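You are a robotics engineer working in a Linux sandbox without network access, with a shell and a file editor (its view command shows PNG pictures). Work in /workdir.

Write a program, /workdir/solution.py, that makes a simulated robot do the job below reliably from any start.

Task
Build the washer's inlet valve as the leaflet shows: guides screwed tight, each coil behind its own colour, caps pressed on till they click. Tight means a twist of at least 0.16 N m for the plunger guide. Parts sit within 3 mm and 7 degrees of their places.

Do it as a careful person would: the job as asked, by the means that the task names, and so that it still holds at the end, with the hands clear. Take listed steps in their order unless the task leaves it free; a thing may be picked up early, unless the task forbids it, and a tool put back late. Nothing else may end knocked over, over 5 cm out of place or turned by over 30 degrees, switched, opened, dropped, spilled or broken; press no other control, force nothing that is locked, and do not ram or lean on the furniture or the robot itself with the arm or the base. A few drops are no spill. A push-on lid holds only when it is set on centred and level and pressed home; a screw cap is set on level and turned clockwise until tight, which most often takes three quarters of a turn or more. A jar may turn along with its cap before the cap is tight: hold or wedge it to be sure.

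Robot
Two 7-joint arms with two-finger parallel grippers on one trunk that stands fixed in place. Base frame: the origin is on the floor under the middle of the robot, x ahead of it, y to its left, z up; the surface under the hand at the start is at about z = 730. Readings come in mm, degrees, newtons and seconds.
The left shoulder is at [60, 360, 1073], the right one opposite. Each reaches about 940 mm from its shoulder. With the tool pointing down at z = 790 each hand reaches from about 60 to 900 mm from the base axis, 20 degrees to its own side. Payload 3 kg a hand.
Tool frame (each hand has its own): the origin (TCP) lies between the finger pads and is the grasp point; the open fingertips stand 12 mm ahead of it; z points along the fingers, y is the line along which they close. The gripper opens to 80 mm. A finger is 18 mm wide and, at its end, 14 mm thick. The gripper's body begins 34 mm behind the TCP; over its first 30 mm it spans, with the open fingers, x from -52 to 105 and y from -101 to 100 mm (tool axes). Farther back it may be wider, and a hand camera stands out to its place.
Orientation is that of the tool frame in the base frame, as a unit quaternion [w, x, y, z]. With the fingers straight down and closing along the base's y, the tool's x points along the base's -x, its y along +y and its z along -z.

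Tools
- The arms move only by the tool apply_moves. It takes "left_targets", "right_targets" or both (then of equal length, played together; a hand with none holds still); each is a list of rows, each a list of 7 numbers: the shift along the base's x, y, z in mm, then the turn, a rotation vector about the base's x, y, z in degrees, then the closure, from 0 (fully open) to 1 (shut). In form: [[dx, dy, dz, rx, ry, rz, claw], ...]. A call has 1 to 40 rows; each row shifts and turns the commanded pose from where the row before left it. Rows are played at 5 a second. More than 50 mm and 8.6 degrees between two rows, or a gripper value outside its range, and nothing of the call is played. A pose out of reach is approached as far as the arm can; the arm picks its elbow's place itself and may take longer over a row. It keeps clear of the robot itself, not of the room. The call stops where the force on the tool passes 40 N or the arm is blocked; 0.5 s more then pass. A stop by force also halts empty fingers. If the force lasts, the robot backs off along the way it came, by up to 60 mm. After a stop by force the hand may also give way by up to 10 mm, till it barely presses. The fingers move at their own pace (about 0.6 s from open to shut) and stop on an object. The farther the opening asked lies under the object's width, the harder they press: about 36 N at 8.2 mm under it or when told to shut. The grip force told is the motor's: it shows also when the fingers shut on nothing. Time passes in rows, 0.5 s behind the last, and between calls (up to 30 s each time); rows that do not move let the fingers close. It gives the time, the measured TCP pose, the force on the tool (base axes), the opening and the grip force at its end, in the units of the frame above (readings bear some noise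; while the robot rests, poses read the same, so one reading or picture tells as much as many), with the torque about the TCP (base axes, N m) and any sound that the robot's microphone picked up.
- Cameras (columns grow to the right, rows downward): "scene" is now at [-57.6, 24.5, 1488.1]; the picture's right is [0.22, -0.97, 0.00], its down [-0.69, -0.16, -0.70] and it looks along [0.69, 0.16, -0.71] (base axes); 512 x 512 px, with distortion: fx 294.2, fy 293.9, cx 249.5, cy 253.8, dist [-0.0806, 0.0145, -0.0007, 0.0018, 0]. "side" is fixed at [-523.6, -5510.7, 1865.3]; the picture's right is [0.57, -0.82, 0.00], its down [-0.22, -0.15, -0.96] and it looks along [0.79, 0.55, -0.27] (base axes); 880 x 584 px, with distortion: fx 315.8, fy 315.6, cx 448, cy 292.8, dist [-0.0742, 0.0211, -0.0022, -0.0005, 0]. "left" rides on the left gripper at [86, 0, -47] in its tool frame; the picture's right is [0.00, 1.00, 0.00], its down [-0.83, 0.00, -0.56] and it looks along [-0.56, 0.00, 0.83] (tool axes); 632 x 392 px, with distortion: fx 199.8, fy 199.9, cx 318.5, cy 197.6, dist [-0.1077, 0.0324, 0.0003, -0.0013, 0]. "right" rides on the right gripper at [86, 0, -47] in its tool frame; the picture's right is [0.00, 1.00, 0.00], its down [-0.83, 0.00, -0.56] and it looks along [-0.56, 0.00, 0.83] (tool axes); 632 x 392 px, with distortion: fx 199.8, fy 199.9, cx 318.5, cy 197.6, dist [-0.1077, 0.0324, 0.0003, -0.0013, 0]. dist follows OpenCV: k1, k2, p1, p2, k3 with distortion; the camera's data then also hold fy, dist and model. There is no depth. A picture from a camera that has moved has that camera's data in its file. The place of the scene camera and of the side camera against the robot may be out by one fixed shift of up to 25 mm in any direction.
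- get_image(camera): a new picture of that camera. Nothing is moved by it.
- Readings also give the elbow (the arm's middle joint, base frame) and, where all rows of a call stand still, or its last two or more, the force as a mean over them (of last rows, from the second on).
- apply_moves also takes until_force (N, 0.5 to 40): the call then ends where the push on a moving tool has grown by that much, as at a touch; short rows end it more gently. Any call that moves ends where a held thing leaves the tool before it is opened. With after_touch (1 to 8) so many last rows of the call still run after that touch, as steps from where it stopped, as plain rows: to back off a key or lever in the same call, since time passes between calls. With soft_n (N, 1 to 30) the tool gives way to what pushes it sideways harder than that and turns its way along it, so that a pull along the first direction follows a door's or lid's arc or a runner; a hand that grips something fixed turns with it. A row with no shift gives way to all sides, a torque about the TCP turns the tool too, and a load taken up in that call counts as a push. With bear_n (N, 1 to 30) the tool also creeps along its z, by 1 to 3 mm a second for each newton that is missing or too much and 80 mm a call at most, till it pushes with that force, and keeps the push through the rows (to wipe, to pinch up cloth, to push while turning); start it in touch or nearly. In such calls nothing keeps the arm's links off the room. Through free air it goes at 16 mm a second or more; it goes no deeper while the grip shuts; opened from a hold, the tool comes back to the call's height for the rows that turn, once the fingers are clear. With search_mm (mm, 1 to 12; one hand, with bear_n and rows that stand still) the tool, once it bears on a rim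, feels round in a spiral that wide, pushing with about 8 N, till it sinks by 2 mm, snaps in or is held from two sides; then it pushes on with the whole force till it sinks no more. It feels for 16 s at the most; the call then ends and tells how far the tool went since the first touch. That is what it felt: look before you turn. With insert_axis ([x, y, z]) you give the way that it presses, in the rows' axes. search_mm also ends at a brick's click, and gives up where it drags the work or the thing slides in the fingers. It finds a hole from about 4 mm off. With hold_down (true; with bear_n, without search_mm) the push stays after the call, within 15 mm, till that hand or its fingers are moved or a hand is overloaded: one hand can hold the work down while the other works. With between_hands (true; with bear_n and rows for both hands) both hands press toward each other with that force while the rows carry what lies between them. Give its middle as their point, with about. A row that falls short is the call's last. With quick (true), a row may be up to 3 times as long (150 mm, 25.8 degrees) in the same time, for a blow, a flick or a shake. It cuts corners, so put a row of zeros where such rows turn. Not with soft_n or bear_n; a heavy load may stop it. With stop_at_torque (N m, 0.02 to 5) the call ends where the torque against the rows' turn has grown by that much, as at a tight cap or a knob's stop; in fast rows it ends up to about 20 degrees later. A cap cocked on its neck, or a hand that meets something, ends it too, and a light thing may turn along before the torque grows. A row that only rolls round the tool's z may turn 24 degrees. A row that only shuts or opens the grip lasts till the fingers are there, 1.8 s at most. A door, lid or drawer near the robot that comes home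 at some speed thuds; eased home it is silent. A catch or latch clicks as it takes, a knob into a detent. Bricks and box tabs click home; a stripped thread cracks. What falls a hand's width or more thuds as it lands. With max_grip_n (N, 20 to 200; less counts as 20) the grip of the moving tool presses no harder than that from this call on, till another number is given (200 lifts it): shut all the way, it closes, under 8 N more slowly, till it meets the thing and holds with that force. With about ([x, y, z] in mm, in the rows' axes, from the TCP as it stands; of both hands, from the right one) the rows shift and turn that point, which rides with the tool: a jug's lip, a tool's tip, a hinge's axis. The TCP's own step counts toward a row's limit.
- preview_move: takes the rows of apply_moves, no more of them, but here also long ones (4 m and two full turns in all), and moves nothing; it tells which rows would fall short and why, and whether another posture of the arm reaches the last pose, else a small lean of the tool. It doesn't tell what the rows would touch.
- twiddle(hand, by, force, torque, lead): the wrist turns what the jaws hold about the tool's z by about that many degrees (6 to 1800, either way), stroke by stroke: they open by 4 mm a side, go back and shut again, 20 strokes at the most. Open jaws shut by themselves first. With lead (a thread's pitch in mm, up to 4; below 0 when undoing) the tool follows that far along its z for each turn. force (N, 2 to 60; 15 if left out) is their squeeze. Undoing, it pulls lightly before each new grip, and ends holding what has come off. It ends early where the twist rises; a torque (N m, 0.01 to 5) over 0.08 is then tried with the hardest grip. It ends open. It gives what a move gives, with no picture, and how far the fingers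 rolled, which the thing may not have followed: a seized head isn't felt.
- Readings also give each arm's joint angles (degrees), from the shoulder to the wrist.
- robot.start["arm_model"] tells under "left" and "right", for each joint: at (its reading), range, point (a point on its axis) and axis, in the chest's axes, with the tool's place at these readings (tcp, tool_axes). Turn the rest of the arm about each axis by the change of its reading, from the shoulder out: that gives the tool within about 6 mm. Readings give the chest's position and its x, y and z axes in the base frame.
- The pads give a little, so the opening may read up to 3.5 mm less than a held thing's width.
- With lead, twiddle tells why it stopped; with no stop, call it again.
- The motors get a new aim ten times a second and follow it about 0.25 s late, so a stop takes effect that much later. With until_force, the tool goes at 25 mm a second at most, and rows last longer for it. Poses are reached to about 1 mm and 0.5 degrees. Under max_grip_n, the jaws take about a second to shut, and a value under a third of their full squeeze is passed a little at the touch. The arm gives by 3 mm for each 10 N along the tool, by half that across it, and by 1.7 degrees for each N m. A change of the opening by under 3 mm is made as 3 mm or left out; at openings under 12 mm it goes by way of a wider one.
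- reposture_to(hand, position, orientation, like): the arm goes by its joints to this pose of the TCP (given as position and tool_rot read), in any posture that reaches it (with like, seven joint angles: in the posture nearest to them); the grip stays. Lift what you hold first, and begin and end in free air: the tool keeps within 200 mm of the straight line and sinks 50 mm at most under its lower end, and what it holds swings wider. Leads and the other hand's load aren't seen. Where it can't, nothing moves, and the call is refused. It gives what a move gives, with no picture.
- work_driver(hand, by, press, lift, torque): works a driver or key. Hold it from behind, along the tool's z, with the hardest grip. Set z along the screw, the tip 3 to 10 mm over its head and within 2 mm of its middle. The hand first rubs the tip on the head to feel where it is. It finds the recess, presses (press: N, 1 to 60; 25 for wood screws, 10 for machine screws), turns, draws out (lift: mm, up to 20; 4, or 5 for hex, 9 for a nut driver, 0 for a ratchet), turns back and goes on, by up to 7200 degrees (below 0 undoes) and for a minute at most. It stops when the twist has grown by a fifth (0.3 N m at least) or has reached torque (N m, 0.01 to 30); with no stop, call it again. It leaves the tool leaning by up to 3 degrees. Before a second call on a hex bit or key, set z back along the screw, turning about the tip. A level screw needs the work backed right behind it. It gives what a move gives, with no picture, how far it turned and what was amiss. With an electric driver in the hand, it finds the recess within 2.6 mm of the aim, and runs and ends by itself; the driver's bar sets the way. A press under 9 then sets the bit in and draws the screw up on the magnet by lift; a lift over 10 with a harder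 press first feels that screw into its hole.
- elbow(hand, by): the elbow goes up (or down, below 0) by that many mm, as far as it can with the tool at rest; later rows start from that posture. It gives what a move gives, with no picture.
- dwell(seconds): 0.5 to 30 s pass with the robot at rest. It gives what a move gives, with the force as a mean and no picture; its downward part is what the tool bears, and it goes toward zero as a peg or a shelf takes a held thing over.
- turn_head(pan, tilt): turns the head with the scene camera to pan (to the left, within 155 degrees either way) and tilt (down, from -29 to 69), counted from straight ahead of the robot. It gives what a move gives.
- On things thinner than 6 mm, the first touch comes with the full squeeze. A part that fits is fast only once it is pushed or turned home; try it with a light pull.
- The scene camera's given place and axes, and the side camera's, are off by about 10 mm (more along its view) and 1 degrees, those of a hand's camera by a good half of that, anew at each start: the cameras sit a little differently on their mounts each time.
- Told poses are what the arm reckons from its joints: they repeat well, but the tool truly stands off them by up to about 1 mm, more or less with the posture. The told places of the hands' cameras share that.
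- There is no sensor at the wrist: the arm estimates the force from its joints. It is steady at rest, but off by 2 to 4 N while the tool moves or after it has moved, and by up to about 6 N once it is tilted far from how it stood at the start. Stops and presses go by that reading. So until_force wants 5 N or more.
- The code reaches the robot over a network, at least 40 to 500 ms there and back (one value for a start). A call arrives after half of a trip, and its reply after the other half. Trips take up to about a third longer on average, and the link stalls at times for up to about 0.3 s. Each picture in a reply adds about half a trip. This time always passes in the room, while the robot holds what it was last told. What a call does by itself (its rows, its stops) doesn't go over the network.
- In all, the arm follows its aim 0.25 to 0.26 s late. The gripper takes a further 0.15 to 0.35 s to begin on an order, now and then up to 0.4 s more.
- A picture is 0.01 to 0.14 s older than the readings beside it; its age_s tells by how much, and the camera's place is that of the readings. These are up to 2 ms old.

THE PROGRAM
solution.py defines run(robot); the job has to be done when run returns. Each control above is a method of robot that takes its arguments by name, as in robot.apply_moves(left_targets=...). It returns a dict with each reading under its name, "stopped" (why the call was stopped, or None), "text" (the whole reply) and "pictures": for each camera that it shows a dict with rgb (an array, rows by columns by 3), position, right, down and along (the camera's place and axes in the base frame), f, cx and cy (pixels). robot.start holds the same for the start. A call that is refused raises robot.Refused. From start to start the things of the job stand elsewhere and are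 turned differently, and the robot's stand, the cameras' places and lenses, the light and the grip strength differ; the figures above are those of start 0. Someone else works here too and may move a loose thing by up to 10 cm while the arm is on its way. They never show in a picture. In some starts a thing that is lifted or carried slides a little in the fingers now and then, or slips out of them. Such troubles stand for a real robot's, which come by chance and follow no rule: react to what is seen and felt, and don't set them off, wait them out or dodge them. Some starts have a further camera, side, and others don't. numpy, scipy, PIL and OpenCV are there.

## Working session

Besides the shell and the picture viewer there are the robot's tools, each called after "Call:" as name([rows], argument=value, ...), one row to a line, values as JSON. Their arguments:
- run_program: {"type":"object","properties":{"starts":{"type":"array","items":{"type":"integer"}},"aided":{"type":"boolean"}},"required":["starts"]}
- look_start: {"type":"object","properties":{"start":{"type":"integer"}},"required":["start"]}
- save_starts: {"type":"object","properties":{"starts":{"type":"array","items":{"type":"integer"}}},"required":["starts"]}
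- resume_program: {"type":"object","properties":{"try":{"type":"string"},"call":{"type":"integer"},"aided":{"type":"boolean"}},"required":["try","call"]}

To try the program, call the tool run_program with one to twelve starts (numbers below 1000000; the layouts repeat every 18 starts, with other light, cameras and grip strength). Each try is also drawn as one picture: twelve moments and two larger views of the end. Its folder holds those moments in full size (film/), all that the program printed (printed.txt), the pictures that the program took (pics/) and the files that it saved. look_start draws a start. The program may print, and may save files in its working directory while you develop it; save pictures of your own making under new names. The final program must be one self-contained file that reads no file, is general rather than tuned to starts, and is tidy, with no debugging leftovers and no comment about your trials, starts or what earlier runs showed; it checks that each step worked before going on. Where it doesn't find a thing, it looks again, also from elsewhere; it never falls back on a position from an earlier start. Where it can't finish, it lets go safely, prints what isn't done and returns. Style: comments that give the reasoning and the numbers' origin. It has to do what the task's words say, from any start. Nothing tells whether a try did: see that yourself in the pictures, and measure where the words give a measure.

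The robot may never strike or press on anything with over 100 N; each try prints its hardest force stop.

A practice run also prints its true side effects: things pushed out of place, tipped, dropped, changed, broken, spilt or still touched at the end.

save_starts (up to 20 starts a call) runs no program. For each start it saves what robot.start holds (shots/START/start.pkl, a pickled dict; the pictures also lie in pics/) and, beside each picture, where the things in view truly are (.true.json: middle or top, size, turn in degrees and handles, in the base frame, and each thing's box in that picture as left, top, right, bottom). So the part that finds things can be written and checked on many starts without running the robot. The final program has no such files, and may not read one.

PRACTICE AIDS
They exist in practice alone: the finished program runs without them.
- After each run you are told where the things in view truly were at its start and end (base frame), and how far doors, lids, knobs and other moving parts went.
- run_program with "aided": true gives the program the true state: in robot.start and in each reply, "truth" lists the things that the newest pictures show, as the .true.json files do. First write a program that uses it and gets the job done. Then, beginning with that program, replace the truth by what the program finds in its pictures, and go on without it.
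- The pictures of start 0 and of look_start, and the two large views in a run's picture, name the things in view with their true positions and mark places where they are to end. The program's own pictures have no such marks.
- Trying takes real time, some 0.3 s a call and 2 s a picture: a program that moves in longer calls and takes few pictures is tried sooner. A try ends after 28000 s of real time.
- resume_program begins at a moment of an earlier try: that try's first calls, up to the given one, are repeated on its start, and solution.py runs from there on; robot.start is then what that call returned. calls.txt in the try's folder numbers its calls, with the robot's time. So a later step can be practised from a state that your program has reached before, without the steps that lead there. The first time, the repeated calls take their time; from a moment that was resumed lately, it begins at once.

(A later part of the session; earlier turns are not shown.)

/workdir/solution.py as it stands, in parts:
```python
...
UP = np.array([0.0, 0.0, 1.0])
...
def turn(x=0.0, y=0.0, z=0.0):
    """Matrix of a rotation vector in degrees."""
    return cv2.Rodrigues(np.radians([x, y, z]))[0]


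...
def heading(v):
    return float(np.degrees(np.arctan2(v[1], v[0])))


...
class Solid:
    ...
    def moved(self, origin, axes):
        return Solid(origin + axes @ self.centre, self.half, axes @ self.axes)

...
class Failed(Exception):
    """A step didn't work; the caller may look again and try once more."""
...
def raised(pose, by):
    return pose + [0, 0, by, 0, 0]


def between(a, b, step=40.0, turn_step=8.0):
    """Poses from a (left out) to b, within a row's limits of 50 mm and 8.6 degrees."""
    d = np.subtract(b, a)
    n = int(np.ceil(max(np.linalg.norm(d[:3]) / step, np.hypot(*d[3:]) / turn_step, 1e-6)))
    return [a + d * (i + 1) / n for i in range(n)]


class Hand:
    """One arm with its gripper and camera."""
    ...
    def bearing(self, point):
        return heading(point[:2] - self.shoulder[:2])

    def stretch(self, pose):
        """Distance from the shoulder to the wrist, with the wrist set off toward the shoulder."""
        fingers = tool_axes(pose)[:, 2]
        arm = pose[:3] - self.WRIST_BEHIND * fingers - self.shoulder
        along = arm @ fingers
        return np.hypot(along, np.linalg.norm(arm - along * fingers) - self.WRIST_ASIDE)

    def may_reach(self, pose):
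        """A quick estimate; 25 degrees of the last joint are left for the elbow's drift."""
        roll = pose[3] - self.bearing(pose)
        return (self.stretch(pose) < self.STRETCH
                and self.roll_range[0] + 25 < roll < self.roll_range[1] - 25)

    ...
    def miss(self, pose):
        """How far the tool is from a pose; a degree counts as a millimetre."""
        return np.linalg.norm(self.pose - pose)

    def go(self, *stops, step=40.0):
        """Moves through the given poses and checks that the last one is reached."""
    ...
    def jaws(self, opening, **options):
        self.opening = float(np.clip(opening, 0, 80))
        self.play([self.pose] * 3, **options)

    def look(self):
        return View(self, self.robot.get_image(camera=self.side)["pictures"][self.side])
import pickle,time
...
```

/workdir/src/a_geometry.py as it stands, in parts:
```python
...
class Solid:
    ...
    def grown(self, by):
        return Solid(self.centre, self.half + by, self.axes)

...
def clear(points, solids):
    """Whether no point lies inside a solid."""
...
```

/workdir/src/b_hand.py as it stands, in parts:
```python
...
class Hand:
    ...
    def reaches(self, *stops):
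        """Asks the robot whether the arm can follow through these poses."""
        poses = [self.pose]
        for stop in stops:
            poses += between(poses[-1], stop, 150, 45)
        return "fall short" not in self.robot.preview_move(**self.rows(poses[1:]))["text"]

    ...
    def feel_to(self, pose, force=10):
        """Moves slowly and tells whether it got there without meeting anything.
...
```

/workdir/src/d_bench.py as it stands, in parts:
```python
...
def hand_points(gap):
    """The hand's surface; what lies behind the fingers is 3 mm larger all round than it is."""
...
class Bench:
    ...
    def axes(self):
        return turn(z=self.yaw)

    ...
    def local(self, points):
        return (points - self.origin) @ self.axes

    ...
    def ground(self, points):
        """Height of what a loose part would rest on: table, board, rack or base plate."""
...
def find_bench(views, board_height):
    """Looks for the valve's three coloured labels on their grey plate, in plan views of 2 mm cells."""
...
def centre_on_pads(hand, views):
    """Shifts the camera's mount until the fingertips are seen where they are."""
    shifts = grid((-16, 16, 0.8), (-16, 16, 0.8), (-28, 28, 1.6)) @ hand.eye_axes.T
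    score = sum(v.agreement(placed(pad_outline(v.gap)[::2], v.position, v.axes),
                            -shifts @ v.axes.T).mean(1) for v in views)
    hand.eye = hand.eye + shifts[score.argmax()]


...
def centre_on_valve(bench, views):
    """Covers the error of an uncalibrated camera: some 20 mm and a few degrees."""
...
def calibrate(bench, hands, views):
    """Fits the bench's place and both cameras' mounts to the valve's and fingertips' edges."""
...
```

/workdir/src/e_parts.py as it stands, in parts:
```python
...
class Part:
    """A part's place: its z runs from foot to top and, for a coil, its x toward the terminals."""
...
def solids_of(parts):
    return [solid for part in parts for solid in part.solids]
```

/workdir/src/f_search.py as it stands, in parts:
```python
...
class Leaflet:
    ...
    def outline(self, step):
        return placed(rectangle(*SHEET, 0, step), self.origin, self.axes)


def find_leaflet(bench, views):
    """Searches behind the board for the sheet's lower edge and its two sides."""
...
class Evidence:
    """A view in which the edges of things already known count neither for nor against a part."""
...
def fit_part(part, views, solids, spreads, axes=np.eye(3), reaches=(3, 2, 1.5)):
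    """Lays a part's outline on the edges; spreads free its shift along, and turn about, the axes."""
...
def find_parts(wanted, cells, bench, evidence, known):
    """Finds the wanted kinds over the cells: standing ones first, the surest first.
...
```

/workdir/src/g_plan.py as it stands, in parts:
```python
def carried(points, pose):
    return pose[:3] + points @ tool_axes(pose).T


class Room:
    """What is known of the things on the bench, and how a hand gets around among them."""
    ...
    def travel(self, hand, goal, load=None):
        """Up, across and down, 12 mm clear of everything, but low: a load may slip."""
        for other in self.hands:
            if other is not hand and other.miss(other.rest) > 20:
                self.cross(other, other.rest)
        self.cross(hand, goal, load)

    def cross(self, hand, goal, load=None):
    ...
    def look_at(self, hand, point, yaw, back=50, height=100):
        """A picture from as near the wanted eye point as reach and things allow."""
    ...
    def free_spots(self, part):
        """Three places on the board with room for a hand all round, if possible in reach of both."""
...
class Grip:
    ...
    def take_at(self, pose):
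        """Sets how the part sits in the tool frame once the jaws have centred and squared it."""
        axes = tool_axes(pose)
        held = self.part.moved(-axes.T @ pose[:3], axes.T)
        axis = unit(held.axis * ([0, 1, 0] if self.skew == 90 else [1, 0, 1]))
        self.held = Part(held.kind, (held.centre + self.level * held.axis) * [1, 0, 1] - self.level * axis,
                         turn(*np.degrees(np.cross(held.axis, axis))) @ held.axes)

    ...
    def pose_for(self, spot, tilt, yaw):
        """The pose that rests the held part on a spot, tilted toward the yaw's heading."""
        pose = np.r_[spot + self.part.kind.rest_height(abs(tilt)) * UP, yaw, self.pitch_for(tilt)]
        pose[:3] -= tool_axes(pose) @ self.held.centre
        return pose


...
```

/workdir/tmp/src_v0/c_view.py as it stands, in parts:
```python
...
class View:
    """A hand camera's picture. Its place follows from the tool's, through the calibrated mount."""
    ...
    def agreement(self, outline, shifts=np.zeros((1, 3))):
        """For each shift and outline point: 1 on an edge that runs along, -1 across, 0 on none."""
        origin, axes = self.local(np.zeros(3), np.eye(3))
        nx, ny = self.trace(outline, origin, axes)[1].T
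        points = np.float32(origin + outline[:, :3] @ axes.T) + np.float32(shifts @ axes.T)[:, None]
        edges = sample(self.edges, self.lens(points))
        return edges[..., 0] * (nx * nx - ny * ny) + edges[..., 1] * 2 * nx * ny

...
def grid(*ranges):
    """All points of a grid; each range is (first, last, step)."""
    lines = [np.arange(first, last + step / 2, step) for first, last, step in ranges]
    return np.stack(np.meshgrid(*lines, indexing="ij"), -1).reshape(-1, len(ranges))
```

```bash
cd /workdir && cat > src/h_job.py <<'E'


def match(part, views, solids, shifts=np.zeros((1, 3))):
    """For each shift: how well the part's outline meets the pictures' edges, 1 at best."""
    found = [v.agreement(seen, shifts) for v in views
             if len(seen := v.seen(part.outline(v.eye), solids))]
    return np.hstack(found + [np.zeros((len(shifts), 3))]).mean(1)


def measure(part, views, solids, reach, spreads, axes=np.eye(3)):
    """The part as the views show it within reach of where it is expected, and how well it fits."""
    shifts = grid(*[(-reach, reach, 1) if spread else (0, 0, 1) for spread in spreads[:3]]) @ axes.T
    score = match(part, views, solids, shifts) - 0.01 * np.linalg.norm(shifts, axis=1)
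    part = fit_part(part.moved(shifts[score.argmax()], np.eye(3)), views, solids, spreads, axes)
    return part, match(part, views, solids)[0]


def terminals(coil, views, solids):
    return coil


# The leaflet's steps: the kind, where it goes, and the heights over the board of its foot there
# and of the mouth or stem that it first meets. A guide is set on 6 mm high and screwed down.
THREAD, PITCH = 6.0, 2.0
STEPS = ([(kind, (0, y, foot), mouth) for kind, foot, mouth in (
              (DIAPHRAGM, 30, 38), (PLUNGER, 41, 52), (GUIDE, 30 + THREAD, 77)) for y in SEATS.values()]
         + [(COILS[colour], (0, y, 57), 92) for colour, y in SEATS.items()]
         + [(CAP, (0, y, 83.5), 92) for y in SEATS.values()] + [(FILTER, (INLET, 0, 14), 42)])


class Job:
    def __init__(self, robot):
        self.robot = robot
        self.hands = [Hand(robot, "left"), Hand(robot, "right")]
        self.room = None

    def set_up(self):
        """Finds the bench, calibrates the cameras on it and looks for the parts."""
        views = [View(hand, self.robot.start["pictures"][hand.side]) for hand in self.hands]
        bench = find_bench(views, 740.0)
        self.room, views = Room(bench, self.hands), []
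        for hand in self.hands:
            middle = bench.at(-25, 0, BLOCK)
            for aside, opening in ((-60, 55), (60, 30)):
                hand.opening = opening
                views.append(self.room.look_at(hand, middle, hand.bearing(middle) + aside, 70, 175))
            hand.opening = 80
            views += self.sweep(hand)
        for hand in self.hands:
            centre_on_pads(hand, [view for view in views if view.hand is hand][:3])
        centre_on_valve(bench, views)
        calibrate(bench, self.hands, views)
        self.search(views)

    def sweep(self, hand):
        """Six pictures of the hand's half of the bench."""
        bench = self.room.bench
        points = [(-230, 90), (-100, 90), (30, 90), (30, 290), (-100, 290), (-230, 290)]
        return [self.room.look_at(hand, bench.at(x, hand.sign * y), 0, 100, 235) for x, y in points]

    def search(self, views):
        room, bench = self.room, self.room.bench
        room.leaflet = find_leaflet(bench, views)
        cells = bench.origin + grid((-268, 220, 3), (-500, 500, 3), (0, 0, 1)) @ bench.axes.T
        cells[:, 2] = bench.ground(cells)
        evidence = [Evidence(view, bench, room.leaflet, solids_of(room.fitted)) for view in views]
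        room.loose = []
        wanted = [kind for kind, _, _ in STEPS[len(room.fitted):]]
        room.loose = find_parts(wanted, cells, bench, evidence, room.solids())

    def survey(self):
        self.search([view for hand in self.hands for view in self.sweep(hand)])

    def replace(self, old, new):
        self.room.loose = [part for part in self.room.loose if part is not old] + [new] * bool(new)
        return new

    def inspect(self, part):
        """Looks at a tilted part or a coil from several sides."""
        hand = min(self.hands, key=lambda h: np.linalg.norm(h.shoulder - part.centre))
        asides = (-70, 50, 170) if part.kind in COILS.values() else (-45, 45)
        views = [self.room.look_at(hand, part.centre, hand.bearing(part.centre) - hand.sign * aside)
                 for aside in asides]
        solids = self.room.solids(part)
        seen, score = measure(part, views, solids, 6, (2, 2, 0, 0, 0, 0) if part.tilt < 8 else (2, 2, 1, 3, 3, 6))
        if score < 0.2:
            raise Failed(f"the {part.kind.name} isn't where it was")
        if part.kind in COILS.values():
            seen = terminals(seen, views, solids)
        return self.replace(part, seen)

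    def take(self, part, grip, play):
        hand, room = grip.hand, self.room
        hand.opening = min(grip.span + play, 80)
        room.travel(hand, raised(grip.pose, 40))
        seen, score = measure(grip.part, [hand.look()], room.solids(part), 4, (1, 1, 0, 0, 0, 0))
        if score < 0.15:
            raise Failed(f"the {part.kind.name} isn't where it was")
        if part.tilt < 8:
            grip.pose[:3] += seen.centre - grip.part.centre
            grip.part = seen
        hand.go(raised(grip.pose, 25))
        if not hand.feel_to(grip.pose):
            raise Failed(f"the fingers met something beside the {part.kind.name}")
        grip.take_at(hand.pose)
        hand.jaws(0, max_grip_n=200)
        if abs(hand.gap - grip.width) > 3.5:
            raise Failed(f"the jaws didn't close on the {part.kind.name}")
        self.replace(part, None)

    def check_hold(self, grip):
        """Sees how the part sits in the fingers, where it may have slid or turned."""
        hand = grip.hand
        if abs(hand.gap - grip.width) > 3.5:
            raise Failed(f"the {grip.part.kind.name} slipped out")
        view = hand.look()
        seen, score = measure(grip.held.moved(hand.position, hand.axes), [view], [], 4,
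                              (0.5, 0, 0.5, 0, 1.5, 0), hand.axes)
        return seen

    def let_go(self, hand, opening, rise):
        hand.jaws(opening)
        hand.go(raised(hand.pose, rise))

    def shift(self, part):
        """Stands a part up in the open, or at least lays it there."""
        spots = list(self.room.free_spots(part))
        move = plan(self.room, part, spots) or plan(self.room, part, spots, (-90, 90))
        if not move:
            raise Failed(f"the {part.kind.name} is out of reach")
        grip, play, end = move
        self.take(part, grip, play)
        self.room.travel(grip.hand, raised(end, 20), grip.held)
        self.check_hold(grip)
        grip.hand.feel_to(end)
        down = grip.held.moved(grip.hand.position, grip.hand.axes)
        self.let_go(grip.hand, grip.width + play, 45)
        if down.tilt < 8:
            down = Part(part.kind, down.centre, turn(z=heading(down.axes[:, 0])))
        self.room.loose.append(down)

    def mount(self, kind, foot, mouth):
        room, bench = self.room, self.room.bench
        spot = bench.at(*foot)
        facing = bench.yaw if kind in COILS.values() else None
        for _ in range(4):
            parts = [part for part in room.loose if part.kind is kind]
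            if not parts:
                raise Failed(f"no {kind.name} is in sight")
            part = min(parts, key=lambda p: np.linalg.norm(p.centre - spot) + 10 * p.tilt)
            if part.tilt >= 8 or facing is not None:
                part = self.inspect(part)
            move = part.tilt < 8 and plan(room, part, [spot], facing=facing, lean=20)
            if move:
                break
            self.shift(part)
        else:
            raise Failed(f"the {kind.name} can't be brought to its place")
        grip, play, end = move
        hand, entry = grip.hand, mouth - foot[2]
        self.take(part, grip, play)
        room.travel(hand, raised(end, entry + 10), grip.held)
        self.check_hold(grip)
        end = grip.pose_for(spot, 0, end[3])
        hand.go(raised(end, entry + 4))
        self.insert(hand, end, kind)
        self.let_go(hand, grip.width + play, entry + 25)
        part = Part(kind, spot + kind.height / 2 * UP, bench.axes)
        seen, score = measure(part, [hand.look()], room.solids(), 3, (1, 1, 1, 0, 0, 0))
        if kind is GUIDE:
            part = self.screw(part)
        room.fitted.append(part)

    def insert(self, hand, end, kind):
        if kind is CAP:
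            hand.feel_to(raised(end, 1.5))
            hand.play([hand.pose] * 8, bear_n=30, insert_axis=[0, 0, -1])
        elif not hand.feel_to(end):
            hand.play([hand.pose] * 5, bear_n=8, search_mm=4, insert_axis=[0, 0, -1])
            if hand.pose[2] > end[2] + 2.5:
                raise Failed(f"the {kind.name} didn't go in")

    def stroke(self, guide, shape, level, most):
        """The hand and the poses of the longest free clockwise stroke on a guide."""
        obstacles = self.room.solids(firm=1.5, loose=5)
        points = hand_points(round(2 * shape[0] + 7))
        strokes = []
        for hand, pitch in itertools.product(self.hands, (0, -6, 6, -12, 12, -18, 18)):
            poses = [np.r_[guide.centre + level * UP, yaw, pitch] for yaw in range(240, -241, -8)]
            if clear(carried(points, poses[0]), [solid.grown(1) for solid in guide.solids]):
                for free, run in itertools.groupby(poses, lambda pose: hand.may_reach(pose, 4)
                                                   and clear(carried(points, pose), obstacles)):
                    if free:
                        run = list(run)
                        run = run[max(0, len(run) - most // 8) // 2:][:most // 8]
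                        strokes.append((min(len(run), 30) * 1.0 / (1 + abs(pitch) / 12)
                                        - hand.stretch(run[len(run) // 2]) / 200
                                        - 0.5 * (hand.miss(hand.rest) < 20), hand, run))
        for _, hand, run in sorted(strokes, key=lambda stroke: -stroke[0]):
            if hand.reaches(raised(run[0], 40), run[0], run[-1]):
                return hand, run
        raise Failed("there is no room to turn the guide")

    def screw(self, guide):
        nut, tube = GUIDE.cylinders
        home = guide.moved(-THREAD * UP, np.eye(3))
        hand, run = self.stroke(home, tube, tube[2] - 7, 240)
        hand.opening = 2 * tube[0] + 10
        self.room.travel(hand, raised(run[0], THREAD + 25))
        turned = 0
        while turned < 360 * THREAD / PITCH + 60:
            rise = [max(THREAD - PITCH * (turned + run[0][3] - pose[3]) / 360, 0) for pose in run]
            hand.go(raised(run[0], rise[0]))
            hand.jaws(0, max_grip_n=200)
            stopped = hand.play([raised(pose, up - 0.7) for pose, up in zip(run, rise)],
                                stop_at_torque=0.35)["stopped"]
            turned += run[0][3] - hand.pose[3]
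            hand.jaws(2 * tube[0] + 10)
            if stopped:
                break
        hand.go(raised(hand.pose, 30))
        hand, run = self.stroke(home, nut, nut[2] + 7, 56)
        hand.opening = 2 * nut[0] + 7
        self.room.travel(hand, raised(run[0], 20))
        hand.feel_to(run[0])
        hand.jaws(0, max_grip_n=20)
        hand.play(between(run[0], run[-1], turn_step=2)[:40], stop_at_torque=0.3)
        self.let_go(hand, 2 * nut[0] + 7, 50)
        return home


def run(robot):
    job = Job(robot)
    job.set_up()
    for step in STEPS:
        for attempt in range(3):
            try:
                job.mount(*step)
                break
            except Failed as failure:
                print(failure)
                for hand in job.hands:
                    if hand.miss(hand.rest) > 20:
                        job.let_go(hand, max(hand.gap + 10, 30), 50)
                job.survey()
        else:
            return
    for hand in job.hands:
        job.room.cross(hand, hand.rest)
E
mkdir -p dev && cat > dev/hooks.py <<'E'

# ---------------- dev hooks ----------------
import pickle,time,traceback
np.set_printoptions(precision=1,suppress=True,linewidth=250)
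LOG=open('log.txt','w');REC=[];ST=dict(truth=[],clock=0,n=0,job=None)
def log(*a): print(f"[{ST['n']} {ST['clock']:.0f}s]",*a,file=LOG,flush=True)
class Proxy:
    def __init__(s,r): s.r=r;s.start=r.start;s.Refused=r.Refused
    def __getattr__(s,name):
        def f(**k):
            o=getattr(s.r,name)(**k);ST['n']+=1
            if 'clock' in o: ST['clock']=o['clock']
            if name=='get_image': ST['truth']=o.get('truth') or []
            if name=='preview_move' and 'fall short' in o['text']: log('  preview',o['text'][:260].replace('\n',' '))
            if name=='apply_moves':
                side='left' if 'left_targets' in k else 'right';opt={a:b for a,b in k.items() if 'targets' not in a}
                extra=[l[:230] for l in o['text'].split('\n') if not l.startswith(('left_','right_','chest','clock','head','stopped'))]
                if o['stopped'] or set(opt)-{'max_grip_n'} or any('heard' in l for l in extra):
                    log('  ',side[0],opt,'z',o[side+'_position'][2],'gap',o[side+'_finger_gap'],'F',o[side+'_force'],'M',o[side+'_moment'],'STOP '+o['stopped'][:150] if o['stopped'] else '',[l for l in extra if l and 'played' not in l[:40]] or '')
            return o
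        return f
def kind_of(name):
    for k,K in (('cap',CAP),('guide',GUIDE),('plunger',PLUNGER),*[(c+' coil',k) for c,k in COILS.items()],('filter',FILTER),('diaphragm',DIAPHRAGM)):
        if k in name: return K
def true_centre(t):
    c=np.array(t['centre'],float)
    return c-2.5*turn(z=t['yaw'])[:,1] if 'coil' in t['name'] and 'cap' not in t['name'] else c
def nearest(part,truth=None):
    T=[t for t in (ST['truth'] if truth is None else truth) if kind_of(t['name']) is part.kind]
    return min(T,key=lambda t:np.linalg.norm(true_centre(t)-part.centre)) if T else None
def vs(part,truth=None):
    t=nearest(part,truth)
    return f"err {part.centre-true_centre(t)} tilt {part.tilt:.0f}/{t['tilt']} head {heading(part.axis) if part.tilt>8 else heading(part.axes[:,0])-90:.0f}/{t['yaw']:.0f}" if t else ''
_vi=View.__init__
def vinit(s,hand,pic):
    _vi(s,hand,pic);s.truth=ST['truth'];s.raw=cv2.imencode('.png',pic['rgb'][:,:,::-1])[1];s.meta={k:v for k,v in pic.items() if k!='rgb'};s.n=ST['n']
View.__init__=vinit
def pv(v): return dict(side=v.hand.side,position=v.position,axes=v.axes,gap=v.gap,png=v.raw,meta=v.meta,truth=v.truth,n=v.n,eye=v.hand.eye,eye_axes=v.hand.eye_axes)
def pp(p): return (p.kind.name,p.centre,p.axes)
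def ps(S): return [(s.centre,s.half,s.axes) for s in S]
def record(**k):
    with open('rec.pkl','ab') as f: pickle.dump(k,f)
_measure=measure
def measure(part,views,solids,*a,**k):
    seen,score=_measure(part,views,solids,*a,**k);who=traceback.extract_stack()[-2].name
    T=[t for v in views for t in v.truth]
    d=seen.centre-part.centre
    if who=='check_hold': d=d@views[0].axes
    log(f'  {who} {part.kind.name} sc {score:.2f} moved {d} {np.degrees(np.arccos(min(1,seen.axis@part.axis))):.1f}',vs(seen,T))
    record(what=who,part=pp(part),seen=pp(seen),views=[pv(v) for v in views],solids=ps(solids),n=ST['n'])
    return seen,score
_search=Job.search
def search(s,views,*a,**k):
    t0=time.process_time();_search(s,views,*a,**k);R=s.room;T=[t for v in views for t in v.truth]
    log('search',len(R.loose),'fitted',len(R.fitted),f'{time.process_time()-t0:.0f}s','bench',R.bench.origin,round(R.bench.yaw,2),'leaflet',R.bench.local(R.leaflet.origin),R.leaflet.yaw)
    for p in R.loose:
        t=nearest(p,T)
        if not t or p.score<.45 or p.tilt>8 or np.linalg.norm(true_centre(t)-p.centre)>2: log('    ',p.kind.name,R.bench.local(p.centre),f'{p.score:.2f}',vs(p,T))
    record(what='search',views=[pv(v) for v in views],bench=(R.bench.origin,R.bench.yaw),fitted=[pp(p) for p in R.fitted],loose=[pp(p) for p in R.loose],n=ST['n'])
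Job.search=search
_plan=plan
def plan(room,part,*a,**k):
    t0=time.process_time();m=_plan(room,part,*a,**k)
    log('plan',part.kind.name,room.bench.local(part.centre),f'{time.process_time()-t0:.0f}s',m and f'{m[0].hand.side} {m[0].pose[3:]} -> {m[2][3:]} lv {m[0].level:.0f} c {m[0].contact} skew {m[0].skew} play {m[1]}')
    return m
_plan_terminals=terminals
def terminals(coil,views,solids):
    t=nearest(coil,[t for v in views for t in v.truth])
    return Part(coil.kind,coil.centre,turn(z=t['yaw']+90))
_run=run
_print=print
def print(*a,**k):
    if 'file' not in k: log('PRINT',*a)
    _print(*a,**k)
def run(robot):
    try: _run(Proxy(robot))
    except Exception: log(traceback.format_exc());raise
    log('end')
E
cat > mk.sh <<'E'
#!/bin/bash
cd /workdir
if [ "$1" = final ]; then cat src/*.py > solution.py; else cat src/*.py dev/hooks.py > solution.py; fi
python3 -m py_compile solution.py && wc -l solution.py
E
chmod +x mk.sh; ./mk.sh
```

```text
1367 solution.py
```

Call:
run_program(starts=[12], aided=true)

```text
start 12: the program ran to its end; ended at 1172 s after 608 calls; force stops 2, the hardest at 79 N; side effects: valve cap3 on the floor; picture: runs/017_start12/film.png
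truly, at the start (base frame, mm): diaphragm middle [559.0, 20.0, 751.0], turned -49.0 degrees; plunger middle [769.0, 296.0, 758.0], turned 49.0 degrees; red coil middle [732.0, -285.0, 753.0], turned -90.0 degrees; diaphragm middle [542.0, -68.0, 751.0], turned -136.0 degrees; plunger middle [593.0, -77.0, 758.0], turned 4.0 degrees; blue coil middle [562.0, -190.0, 753.0], turned -90.0 degrees; diaphragm middle [577.0, 277.0, 751.0], turned 79.0 degrees; plunger middle [793.0, 137.0, 758.0], turned 36.0 degrees; yellow coil middle [724.0, -213.0, 753.0], turned -128.0 degrees; inlet filter middle [784.0, -237.0, 762.0], turned -86.0 degrees; plunger guide middle [740.0, 150.0, 771.0], turned -90.0 degrees; coil cap middle [645.0, -180.0, 746.0], turned -90.0 degrees; plunger guide middle [755.0, 230.0, 771.0], turned -90.0 degrees; coil cap middle [645.0, -242.0, 746.0], turned -90.0 degrees; plunger guide middle [640.0, 265.0, 771.0], turned -90.0 degrees; coil cap middle [639.0, -284.0, 746.0], turned -176.0 degrees
truly, at the end (base frame, mm): red coil middle [752.0, 44.0, 810.0], turned -90.0 degrees; blue coil middle [747.0, -20.0, 810.0], turned -89.0 degrees; yellow coil middle [744.0, -84.0, 810.0], turned -90.0 degrees; inlet filter middle [784.0, -237.0, 762.0], turned -86.0 degrees; plunger guide middle [749.0, 44.0, 801.0], turned -93.0 degrees; coil cap middle [742.0, 44.0, 834.0], turned -79.0 degrees; plunger guide middle [745.0, -20.0, 801.0], turned -94.0 degrees; coil cap middle [745.0, -20.0, 831.0], turned -106.0 degrees; plunger guide middle [741.0, -84.0, 801.0], turned -107.0 degrees; valve kit board middle [670.0, -20.0, 741.0], turned -90.0 degrees; valve body middle [719.0, -18.0, 761.0], turned -94.0 degrees
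the red coil didn't go in
the red coil didn't go in
the right hand didn't arrive
no cap is in sight
no cap is in sight
no cap is in sight
```

```bash
cd /workdir; cut -c1-260 runs/017_start12/log.txt | head -120
```

```text
[34 63s] search 16 fitted 0 12s bench [740.5 -20.3 739.1] 0.0 leaflet [147.8 -47.   -7. ] 4.501154915106867
[36 63s] plan diaphragm [-181.9   40.    10.7] 1s left [-30.   0.] -> [-30.   0.] lv 11 c 12.0 skew 0 play 14
[39 88s]   take diaphragm sc 0.78 moved [0.4 0.  0. ] 0.0 err [ 0.  -0.2 -1.2] tilt 0/0 head -90/-49
[41 91s]    l {'until_force': 10} z 761.0 gap 30.8 F [1.9, -0.5, 1.4] M [0.19, 0.25, 0.05]  ["left joints allow a turn about the tool's z of: [250.0, -150.0]"]
[44 95s]   check_hold diaphragm sc 0.69 moved [-2.7 -0.   1. ] 0.1 err [ 3.  -1.7 -2.3] tilt 0/0 head -90/-49
[46 98s]    l {'until_force': 10} z 791.1 gap 15.6 F [-0.7, -0.5, 0.2] M [0.19, 0.1, 0.02]  ["left joints allow a turn about the tool's z of: [220.0, -140.0]"]
[49 100s]   mount diaphragm sc 0.67 moved [ 2.6 -1.9 -3.3] 0.0 err [ 2.1 -2.2 -4.2] tilt 0/0 head -90/-48
[51 100s] plan diaphragm [-198.8  -47.8   10.7] 1s left [-45.   0.] -> [-30.   0.] lv 11 c 12.0 skew 0 play 14
[53 104s]   take diaphragm sc 0.78 moved [ 0.4 -0.6  0. ] 0.0 err [ 0.  -0.7 -1.2] tilt 0/0 head -90/-136
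[55 107s]    l {'until_force': 10} z 760.7 gap 30.6 F [0.4, -0.9, 0.8] M [0.1, 0.06, 0.1]  ["left joints allow a turn about the tool's z of: [240.0, -150.0]"]
[58 111s]   check_hold diaphragm sc 0.57 moved [-4.   0.   1.8] 0.3 err [ 3.8 -2.3 -3.5] tilt 0/0 head -75/-121
[60 114s]    l {'until_force': 10} z 790.8 gap 16.0 F [0.9, -1.1, 1.0] M [0.18, 0.18, 0.03]  ["left joints allow a turn about the tool's z of: [220.0, -130.0]"]
[63 116s]   mount diaphragm sc 0.63 moved [-0.2  0.3  0.1] 0.0 err [-0.7  0.  -0.8] tilt 0/0 head -90/-121
[65 116s] plan diaphragm [-164.   297.2   10.7] 1s left [-15. -12.] -> [-30. -12.] lv 14 c 9.5 skew 0 play 14
[67 121s]   take diaphragm sc 0.76 moved [ 1.6 -0.4  0. ] 0.0 err [ 1.1 -0.4 -1.2] tilt 0/0 head -90/79
[69 124s]    l {'until_force': 10} z 763.5 gap 30.8 F [1.7, -0.1, -0.5] M [0.09, 0.27, -0.13]  ["left joints allow a turn about the tool's z of: [260.0, -180.0]"]
[72 130s]   check_hold diaphragm sc 0.64 moved [-2.9 -0.   1.1] 0.4 err [ 3.3 -2.9 -2. ] tilt 0/0 head -105/65
[74 132s]    l {'until_force': 10} z 793.3 gap 15.6 F [0.5, 0.8, 0.2] M [-0.14, 0.11, 0.1]  ["left joints allow a turn about the tool's z of: [230.0, -130.0]"]
[77 135s]   mount diaphragm sc 0.67 moved [ 2.2 -1.9 -2.6] 0.0 err [ 2.8 -2.2 -3.4] tilt 0/0 head -90/65
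[79 135s] plan plunger [ 52.  157.   17.7] 0s left [-15.   0.] -> [-15.   0.] lv 11 c 19.0 skew 0 play 14
[81 138s]   take plunger sc 0.53 moved [ 0.1 -0.1  0. ] 0.0 err [-0.4 -0.4 -1.2] tilt 0/0 head -90/36
[83 141s]    l {'until_force': 10} z 767.4 gap 23.6 F [-0.7, -0.2, 1.5] M [-0.01, 0.03, 0.03]  ["left joints allow a turn about the tool's z of: [230.0, -130.0]"]
[86 145s]   check_hold plunger sc 0.60 moved [-0.1  0.  -1.2] 0.6 err [-0.7 -0.5  0.4] tilt 1/0 head -90/36
[88 148s]    l {'until_force': 10} z 808.5 gap 10.0 F [-0.7, -1.7, 1.8] M [0.3, 0.15, -0.02]  ["left joints allow a turn about the tool's z of: [240.0, -120.0]"]
[91 150s]   mount plunger sc 0.63 moved [-0.9  0.   0.2] 0.0 err [-1.4 -0.2 -0.7] tilt 0/0 head -90/36
[93 150s] plan plunger [-147.9  -56.9   17.7] 0s left [-45.   0.] -> [-30.   0.] lv 11 c 19.0 skew 0 play 14
[95 154s]   take plunger sc 0.71 moved [ 0.  -0.2  0. ] 0.0 err [-0.3 -0.4 -1.2] tilt 0/0 head -90/4
[97 157s]    l {'until_force': 10} z 768.4 gap 23.8 F [-1.0, 1.7, 0.1] M [-0.14, 0.09, 0.04]  ["left joints allow a turn about the tool's z of: [230.0, -150.0]"]
[100 161s]   check_hold plunger sc 0.56 moved [ 0.8 -0.  -1.2] 0.7 err [-0.7 -0.   0.1] tilt 1/0 head -75/20
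[102 163s]    l {'until_force': 10} z 809.7 gap 9.2 F [-0.7, 1.3, 1.4] M [-0.03, 0.15, -0.02]  ["left joints allow a turn about the tool's z of: [220.0, -130.0]"]
[105 166s]   mount plunger sc 0.61 moved [-1.   0.2 -0.1] 0.0 err [-0.4 -0.1 -1. ] tilt 0/0 head -90/20
[107 166s] plan plunger [ 27.8 315.8  17.7] 1s left [15. 12.] -> [-180.   12.] lv 15 c 16.0 skew 0 play 14
[109 170s]   take plunger sc 0.54 moved [0.4 0.3 0. ] 0.0 err [-0.3 -0.2 -1.2] tilt 0/0 head -90/49
[111 174s]    l {'until_force': 10} z 771.3 gap 23.2 F [-0.3, -2.2, 0.9] M [0.17, 0.08, -0.1]  ["left joints allow a turn about the tool's z of: [240.0, -120.0]"]
[114 182s]   check_hold plunger sc 0.55 moved [-0.8 -0.  -0.8] 1.4 err [-2.1 -0.2 -0.5] tilt 1/0 head 75/-146
[116 185s]    l {'until_force': 10} z 812.6 gap 9.0 F [0.1, 1.1, -0.5] M [-0.06, 0.19, 0.07]  ["left joints allow a turn about the tool's z of: [80.0, -270.0]"]
[119 187s]   mount plunger sc 0.58 moved [-0.6 -0.1 -0.1] 0.0 err [-2.1 -0.4 -1. ] tilt 0/0 head -90/-146
[121 187s] plan guide [ -0.8 170.2  31. ] 1s left [-15.   0.] -> [-15.   0.] lv 23 c 19.0 skew 0 play 14
[123 194s]   take guide sc 0.62 moved [-0.1 -0.4  0. ] 0.0 err [-0.4 -0.5 -0.9] tilt 0/0 head -90/-90
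[125 197s]    l {'until_force': 10} z 792.8 gap 31.2 F [0.9, 0.1, -0.3] M [0.05, 0.32, -0.09]  ["left joints allow a turn about the tool's z of: [240.0, -140.0]"]
[128 201s]   check_hold guide sc 0.55 moved [ 0.2  0.  -0.7] 0.5 err [-0.8 -0.6 -0.3] tilt 1/0 head -90/-90
[130 205s]    l {'until_force': 10} z 828.7 gap 16.8 F [0.0, 0.7, 0.7] M [0.02, 0.11, 0.0]  ["left joints allow a turn about the tool's z of: [240.0, -120.0]"]
[133 207s]   mount guide sc 0.54 moved [-0.1 -0.1  0.3] 0.0 err [-0.6 -0.4 -0.6] tilt 0/0 head -90/-90
[138 221s]    l {'stop_at_torque': 0.35} z 827.4 gap 16.8 F [0.6, -0.5, 1.7] M [0.09, 0.06, -0.12]  ["left joints allow a turn about the tool's z of: [70.0, -290.0]"]
[142 238s]    l {'stop_at_torque': 0.35} z 828.1 gap 16.0 F [1.4, 0.3, 2.1] M [-0.07, 0.21, 0.04]  ["left joints allow a turn about the tool's z of: [70.0, -290.0]"]
[146 253s]    l {'stop_at_torque': 0.35} z 826.2 gap 16.0 F [1.1, -2.7, 2.8] M [0.05, 0.0, 0.04]  ["left joints allow a turn about the tool's z of: [70.0, -290.0]"]
[150 269s]    l {'stop_at_torque': 0.35} z 824.6 gap 16.4 F [-1.7, -2.6, -0.1] M [0.13, 0.11, -0.11]  ["left joints allow a turn about the tool's z of: [70.0, -290.0]"]
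[154 285s]    l {'stop_at_torque': 0.35} z 823.8 gap 16.4 F [2.6, -1.0, 2.8] M [-0.02, 0.05, 0.11]  ["left joints allow a turn about the tool's z of: [70.0, -290.0]"]
[159 295s]    l {'until_force': 10} z 802.7 gap 46.4 F [0.9, 0.1, 1.5] M [0.16, 0.24, 0.13]  ["left joints allow a turn about the tool's z of: [200.0, -160.0]"]
[161 298s]    l {'stop_at_torque': 0.3} z 802.8 gap 38.6 F [0.9, 0.5, 1.6] M [-0.09, 0.26, 0.14] STOP stopped in row 2 (left hand): the torque grew by the amount asked; the commanded pose is now the measured one ["left joints allow a turn about the tool's z of
[165 300s] plan guide [ 14.  250.1  31. ] 0s left [-15.   0.] -> [-15.   0.] lv 23 c 19.0 skew 0 play 14
[167 303s]   take guide sc 0.56 moved [ 0.3 -0.2  0. ] 0.0 err [-0.2 -0.5 -0.9] tilt 0/0 head -90/-90
[169 307s]    l {'until_force': 10} z 792.5 gap 30.6 F [-0.1, -0.6, 0.2] M [0.2, 0.09, 0.03]  ["left joints allow a turn about the tool's z of: [230.0, -140.0]"]
[172 311s]   check_hold guide sc 0.55 moved [ 0.4  0.  -0.1] 0.4 err [-0.7 -0.1 -1.2] tilt 1/0 head -90/-90
[174 315s]    l {'until_force': 10} z 828.7 gap 16.8 F [3.8, -0.7, 1.8] M [0.06, 0.41, 0.02]  ["left joints allow a turn about the tool's z of: [240.0, -110.0]"]
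[177 317s]   mount guide sc 0.54 moved [ 0.1 -0.1  0.1] 0.0 err [-0.4 -0.4 -0.8] tilt 0/0 head -90/-91
[182 330s]    l {'stop_at_torque': 0.35} z 827.1 gap 16.8 F [3.5, -2.2, 2.2] M [0.08, 0.33, -0.01]  ["left joints allow a turn about the tool's z of: [70.0, -280.0]"]
[186 346s]    l {'stop_at_torque': 0.35} z 827.8 gap 16.0 F [-8.4, 2.4, 1.6] M [0.17, 0.03, 0.1]  ["left joints allow a turn about the tool's z of: [70.0, -280.0]"]
[190 362s]    l {'stop_at_torque': 0.35} z 826.1 gap 16.0 F [-5.3, 3.8, 1.0] M [-0.07, 0.17, -0.01]  ["left joints allow a turn about the tool's z of: [70.0, -280.0]"]
[194 378s]    l {'stop_at_torque': 0.35} z 825.9 gap 16.0 F [-3.8, 1.8, 1.5] M [0.08, 0.22, 0.14]  ["left joints allow a turn about the tool's z of: [70.0, -280.0]"]
[198 395s]    l {'stop_at_torque': 0.35} z 821.2 gap 16.6 F [-2.0, 3.9, -1.2] M [0.29, 0.05, 0.2]  ["left joints allow a turn about the tool's z of: [70.0, -280.0]"]
[203 405s]    l {'until_force': 10} z 807.8 gap 46.6 F [-2.5, 0.2, 6.7] M [0.18, 0.03, 0.13]  ["left joints allow a turn about the tool's z of: [200.0, -150.0]"]
[205 407s]    l {'stop_at_torque': 0.3} z 808.1 gap 16.4 F [1.2, -0.7, 0.5] M [0.27, 0.14, 0.0] STOP stopped in row 3 (left hand): the torque grew by the amount asked; the commanded pose is now the measured one ["left joints allow a turn about the tool's z of:
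[209 410s] plan guide [-101.   285.1   31. ] 1s left [-15. -12.] -> [-30. -12.] lv 23 c 19.5 skew 0 play 14
[211 415s]   take guide sc 0.52 moved [ 0.6 -0.1  0. ] 0.0 err [ 0.1 -0.3 -0.9] tilt 0/0 head -90/-90
[213 418s]    l {'until_force': 10} z 793.2 gap 30.4 F [0.2, 1.0, 0.3] M [-0.05, 0.27, 0.01]  ["left joints allow a turn about the tool's z of: [250.0, -170.0]"]
[216 424s]   check_hold guide sc 0.59 moved [ 0.5  0.  -0.9] 0.4 err [-1.4 -0.4 -0.6] tilt 1/0 head -105/-105
[218 428s]    l {'until_force': 10} z 829.0 gap 16.6 F [0.4, 3.2, -0.6] M [0.1, 0.26, 0.08]  ["left joints allow a turn about the tool's z of: [230.0, -130.0]"]
[221 430s]   mount guide sc 0.57 moved [0.2 0.3 0.3] 0.0 err [-1.2  0.  -0.6] tilt 0/0 head -90/-107
[222 430s]   preview right hand would fall short: row 5, 6, 7, 8, 9, 10, 11, 12 (row 5: the arm would meet the other arm; short by 106.0 mm and 35.0 degrees; no clear posture reaches the last pose from here)
[223 430s]   preview right hand would fall short: row 5, 6, 7, 8, 9, 10, 11, 12 (row 5: the arm would meet the other arm; short by 98.0 mm and 34.0 degrees; no clear posture reaches the last pose from here)
[224 430s]   preview right hand would fall short: row 4, 5, 6, 7, 8, 9, 10, 11, 12 (row 4: the arm would meet the other arm; short by 22.0 mm and 7.0 degrees; no clear posture reaches the last pose from here)
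[225 430s]   preview right hand would fall short: row 5, 6, 7, 8, 9, 10, 11, 12 (row 5: the arm would meet the other arm; short by 98.0 mm and 34.0 degrees; no clear posture reaches the last pose from here)
[226 430s]   preview right hand would fall short: row 4, 5, 6, 7, 8, 9, 10, 11, 12 (row 4: the arm would meet the other arm; short by 52.0 mm and 18.0 degrees; no clear posture reaches the last pose from here)
[227 430s]   preview right hand would fall short: row 4, 5, 6, 7, 8, 9, 10, 11 (row 4: the arm would meet the other arm; short by 82.0 mm and 25.0 degrees; no clear posture reaches the last pose from here)
[232 440s]    l {'stop_at_torque': 0.35} z 828.5 gap 16.8 F [-0.8, 3.8, 0.2] M [0.14, 0.37, -0.01]  ["left joints allow a turn about the tool's z of: [160.0, -190.0]"]
[236 451s]    l {'stop_at_torque': 0.35} z 827.9 gap 16.6 F [-0.1, -0.2, 3.4] M [0.16, 0.35, 0.0]  ["left joints allow a turn about the tool's z of: [160.0, -180.0]"]
[239 457s]    l {'max_grip_n': 200} z 829.0 gap 19.6 F [-1.0, 0.4, 0.4] M [0.12, 0.14, -0.06] STOP stopped in row 3 (left hand): the force on the tool passed its limit at 40 N (the readings are from after the stop); the commanded pose is now the mea ["left joi
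[240 461s]    l {'stop_at_torque': 0.35} z 825.4 gap 16.8 F [3.9, 3.1, 0.5] M [-0.03, 0.33, 0.01]  ["left joints allow a turn about the tool's z of: [160.0, -190.0]", 'stops so far: 1, the hardest at 40 N']
[244 472s]    l {'stop_at_torque': 0.35} z 827.3 gap 16.0 F [5.6, -3.4, 0.9] M [0.26, 0.21, 0.06]  ["left joints allow a turn about the tool's z of: [160.0, -190.0]", 'stops so far: 1, the hardest at 40 N']
[248 482s]    l {'stop_at_torque': 0.35} z 825.7 gap 16.8 F [1.7, -3.4, -0.9] M [0.25, 0.08, 0.02]  ["left joints allow a turn about the tool's z of: [160.0, -190.0]", 'stops so far: 1, the hardest at 40 N']
[252 492s]    l {'stop_at_torque': 0.35} z 825.5 gap 16.6 F [1.3, -1.1, 0.2] M [0.02, 0.11, 0.01]  ["left joints allow a turn about the tool's z of: [160.0, -190.0]", 'stops so far: 1, the hardest at 40 N']
[256 502s]    l {'stop_at_torque': 0.35} z 824.5 gap 16.6 F [-1.2, 0.5, 0.7] M [0.03, 0.17, 0.11]  ["left joints allow a turn about the tool's z of: [160.0, -190.0]", 'stops so far: 1, the hardest at 40 N']
[260 512s]    l {'stop_at_torque': 0.35} z 824.2 gap 16.6 F [1.8, -3.4, 0.2] M [0.19, 0.31, -0.05]  ["left joints allow a turn about the tool's z of: [160.0, -180.0]", 'stops so far: 1, the hardest at 40 N']
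[264 522s]    l {'stop_at_torque': 0.35} z 823.4 gap 16.6 F [3.7, -4.3, 0.4] M [0.1, 0.32, 0.16]  ["left joints allow a turn about the tool's z of: [160.0, -180.0]", 'stops so far: 1, the hardest at 40 N']
[268 533s]    l {'stop_at_torque': 0.35} z 823.5 gap 16.0 F [-1.3, -0.3, 2.0] M [0.37, 0.05, 0.16]  ["left joints allow a turn about the tool's z of: [160.0, -190.0]", 'stops so far: 1, the hardest at 40 N']
[272 540s]    l {'stop_at_torque': 0.35} z 823.9 gap 16.2 F [0.1, 4.0, 2.3] M [-0.01, 0.28, -0.26] STOP stopped in row 3 (left hand): the torque grew by the amount asked; the commanded pose is now the measured one ["left joints allow a turn about the tool's z 
[275 543s]   preview right hand would fall short: row 3, 4, 5, 6, 7 (row 3: the arm would meet the other arm; short by 43.0 mm and 8.0 degrees; no clear posture reaches the last pose from here)
[276 543s]   preview right hand would fall short: row 3, 4, 5, 6, 7 (row 3: the arm would meet the other arm; short by 35.0 mm and 8.0 degrees; no clear posture reaches the last pose from here)
[277 543s]   preview right hand would fall short: row 3, 4, 5, 6, 7 (row 3: the arm would meet the other arm; short by 59.0 mm and 15.0 degrees; no clear posture reaches the last pose from here)
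[278 543s]   preview right hand would fall short: row 3, 4, 5, 6, 7 (row 3: the arm would meet the other arm; short by 138.0 mm and 1.0 degrees; no clear posture reaches the last pose from here)
[279 543s]   preview right hand would fall short: row 3, 4, 5, 6 (row 3: the arm would meet the other arm; short by 141.0 mm and 6.0 degrees; no clear posture reaches the last pose from here)
[282 549s]    l {'until_force': 10} z 803.5 gap 46.2 F [1.4, 0.2, 1.2] M [0.09, 0.42, 0.01]  ["left joints allow a turn about the tool's z of: [220.0, -140.0]", 'stops so far: 1, the hardest at 40 N']
[284 551s]    l {'stop_at_torque': 0.3} z 803.6 gap 39.2 F [0.3, 0.9, 0.0] M [0.09, 0.15, 0.12] STOP stopped in row 2 (left hand): the torque grew by the amount asked; the commanded pose is now the measured one ["left joints allow a turn about the tool's z of:
[293 575s]   inspect red coil sc 0.70 moved [0.4 0.3 0. ] 0.0 err [-0.1 -0.6 -0.9] tilt 0/0 head -90/-90
[295 575s] plan red coil [ -10.2 -265.3   13. ] 0s right [ 0. -6.] -> [ 0. -6.] lv 6 c 19.5 skew 0 play 14
[297 581s]   take red coil sc 0.75 moved [1.6 0.4 0. ] 0.0 err [ 1.4 -0.2 -0.9] tilt 0/0 head -90/-90
[299 584s]    r {'until_force': 10} z 757.9 gap 49.8 F [0.9, -0.7, 0.1] M [0.15, 0.2, -0.1]  ["right joints allow a turn about the tool's z of: [140.0, -250.0]", 'stops so far: 1, the hardest at 40 N']
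[302 590s]   check_hold red coil sc 0.78 moved [ 0.8  0.  -1.4] 0.4 err [0.2 0.2 0.5] tilt 1/0 head -90/-90
[304 593s]    r {'until_force': 10} z 850.0 gap 36.0 F [-0.2, -1.1, 0.1] M [0.17, -0.02, -0.02] STOP stopped in row 4 (right hand): the force on the tool changed by as much as was asked; the commanded pose now lies on the row's line, as far along as t ["right 
[305 594s]    r {'until_force': 10} z 850.0 gap 36.0 F [-0.3, -0.9, 0.5] M [0.17, 0.04, -0.04] STOP stopped in row 3 (right hand): the force on the tool changed by as much as was asked; the commanded pose now lies on the row's line, as far along as t ["right j
[306 611s]    r {'bear_n': 8, 'search_mm': 4, 'insert_axis': [0, 0, -1]} z 849.6 gap 35.8 F [0.3, -1.3, 7.0] M [0.09, 0.05, -0.05]  ["right joints allow a turn about the tool's z of: [90.0, -260.0]", 'the right tool went since the first touch: [-0.6, -0.7, -0.
[306 611s] PRINT the red coil didn't go in
[334 659s] search 7 fitted 9 5s bench [740.5 -20.3 739.1] 0.0 leaflet [147.4 -44.6  -7. ] 4.001154915106867
[334 659s]      red coil [-66.4  80.1  21. ] 0.73 err [ 3.1 -3.7 -0.9] tilt 0/180 head -90/-129
[341 683s]   inspect red coil sc 0.73 moved [-0.4 -0.6  0. ] 0.0 err [ 2.6 -4.4 -0.9] tilt 0/180 head -90/-129
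[343 683s] plan red coil [-66.8  79.5  21. ] 0s left [-39.   0.] -> [0. 0.] lv 6 c 19.5 skew 0 play 14
[345 689s]   take red coil sc 0.64 moved [ 0.7 -0.   0. ] 0.0 err [ 3.3 -4.4 -0.9] tilt 0/180 head -129/-129
[347 692s]    l {'until_force': 10} z 766.5 gap 49.2 F [1.1, 0.7, 0.1] M [0.04, 0.25, 0.1]  ["left joints allow a turn about the tool's z of: [230.0, -160.0]", 'stops so far: 1, the hardest at 40 N']
[350 697s]   check_hold red coil sc 0.71 moved [ 0.7 -0.  -0.6] 0.7 err [ 4.7 -0.3 -0.7] tilt 1/180 head -90/-90
[352 699s]    l {'until_force': 10} z 850.7 gap 36.0 F [2.3, 0.1, 1.3] M [0.16, 0.33, 0.07] STOP stopped in row 3 (left hand): the force on the tool changed by as much as was asked; the commanded pose now lies on the row's line, as far along as th ["left joint
[353 700s]    l {'until_force': 10} z 850.6 gap 36.0 F [0.1, 0.3, 1.6] M [0.01, 0.14, 0.06] STOP stopped in row 3 (left hand): the force on the tool changed by as much as was asked; the commanded pose now lies on the row's line, as far along as th ["left joint
[354 718s]    l {'bear_n': 8, 'search_mm': 4, 'insert_axis': [0, 0, -1]} z 850.7 gap 36.0 F [1.7, -0.4, 8.2] M [-0.02, 0.09, 0.07]  ["left joints allow a turn about the tool's z of: [260.0, -100.0]", 'the left tool went since the first touch: [-1.2, -1.1, 0.0]
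[354 718s] PRINT the red coil didn't go in
[381 758s] search 7 fitted 9 5s bench [740.5 -20.3 739.1] 0.0 leaflet [147.3 -44.4  -7. ] 4.001154915106867
[388 782s]   inspect red coil sc 0.73 moved [-0.7 -0.2  0. ] 0.0 err [-1.5 -0.4 -0.9] tilt 0/0 head -90/-65
[390 782s] plan red coil [-64.3  51.8  21. ] 2s left [-170.    0.] -> [-195.    0.] lv 16 c 9.5 skew 0 play 7
[392 786s]   take red coil sc 0.65 moved [-0.3 -0.1  0. ] 0.0 err [-1.8 -0.5 -0.9] tilt 0/0 head -65/-65
[394 789s]    l {'until_force': 10} z 776.2 gap 42.0 F [2.0, 1.4, 1.1] M [-0.1, 0.4, -0.02]  ["left joints allow a turn about the tool's z of: [100.0, -280.0]", 'stops so far: 1, the hardest at 40 N']
[397 794s]   check_hold red coil sc 0.75 moved [ 0.4  0.  -0.4] 0.0 err [-0.5 -1.3 -0.7] tilt 0/0 head -89/-90
```

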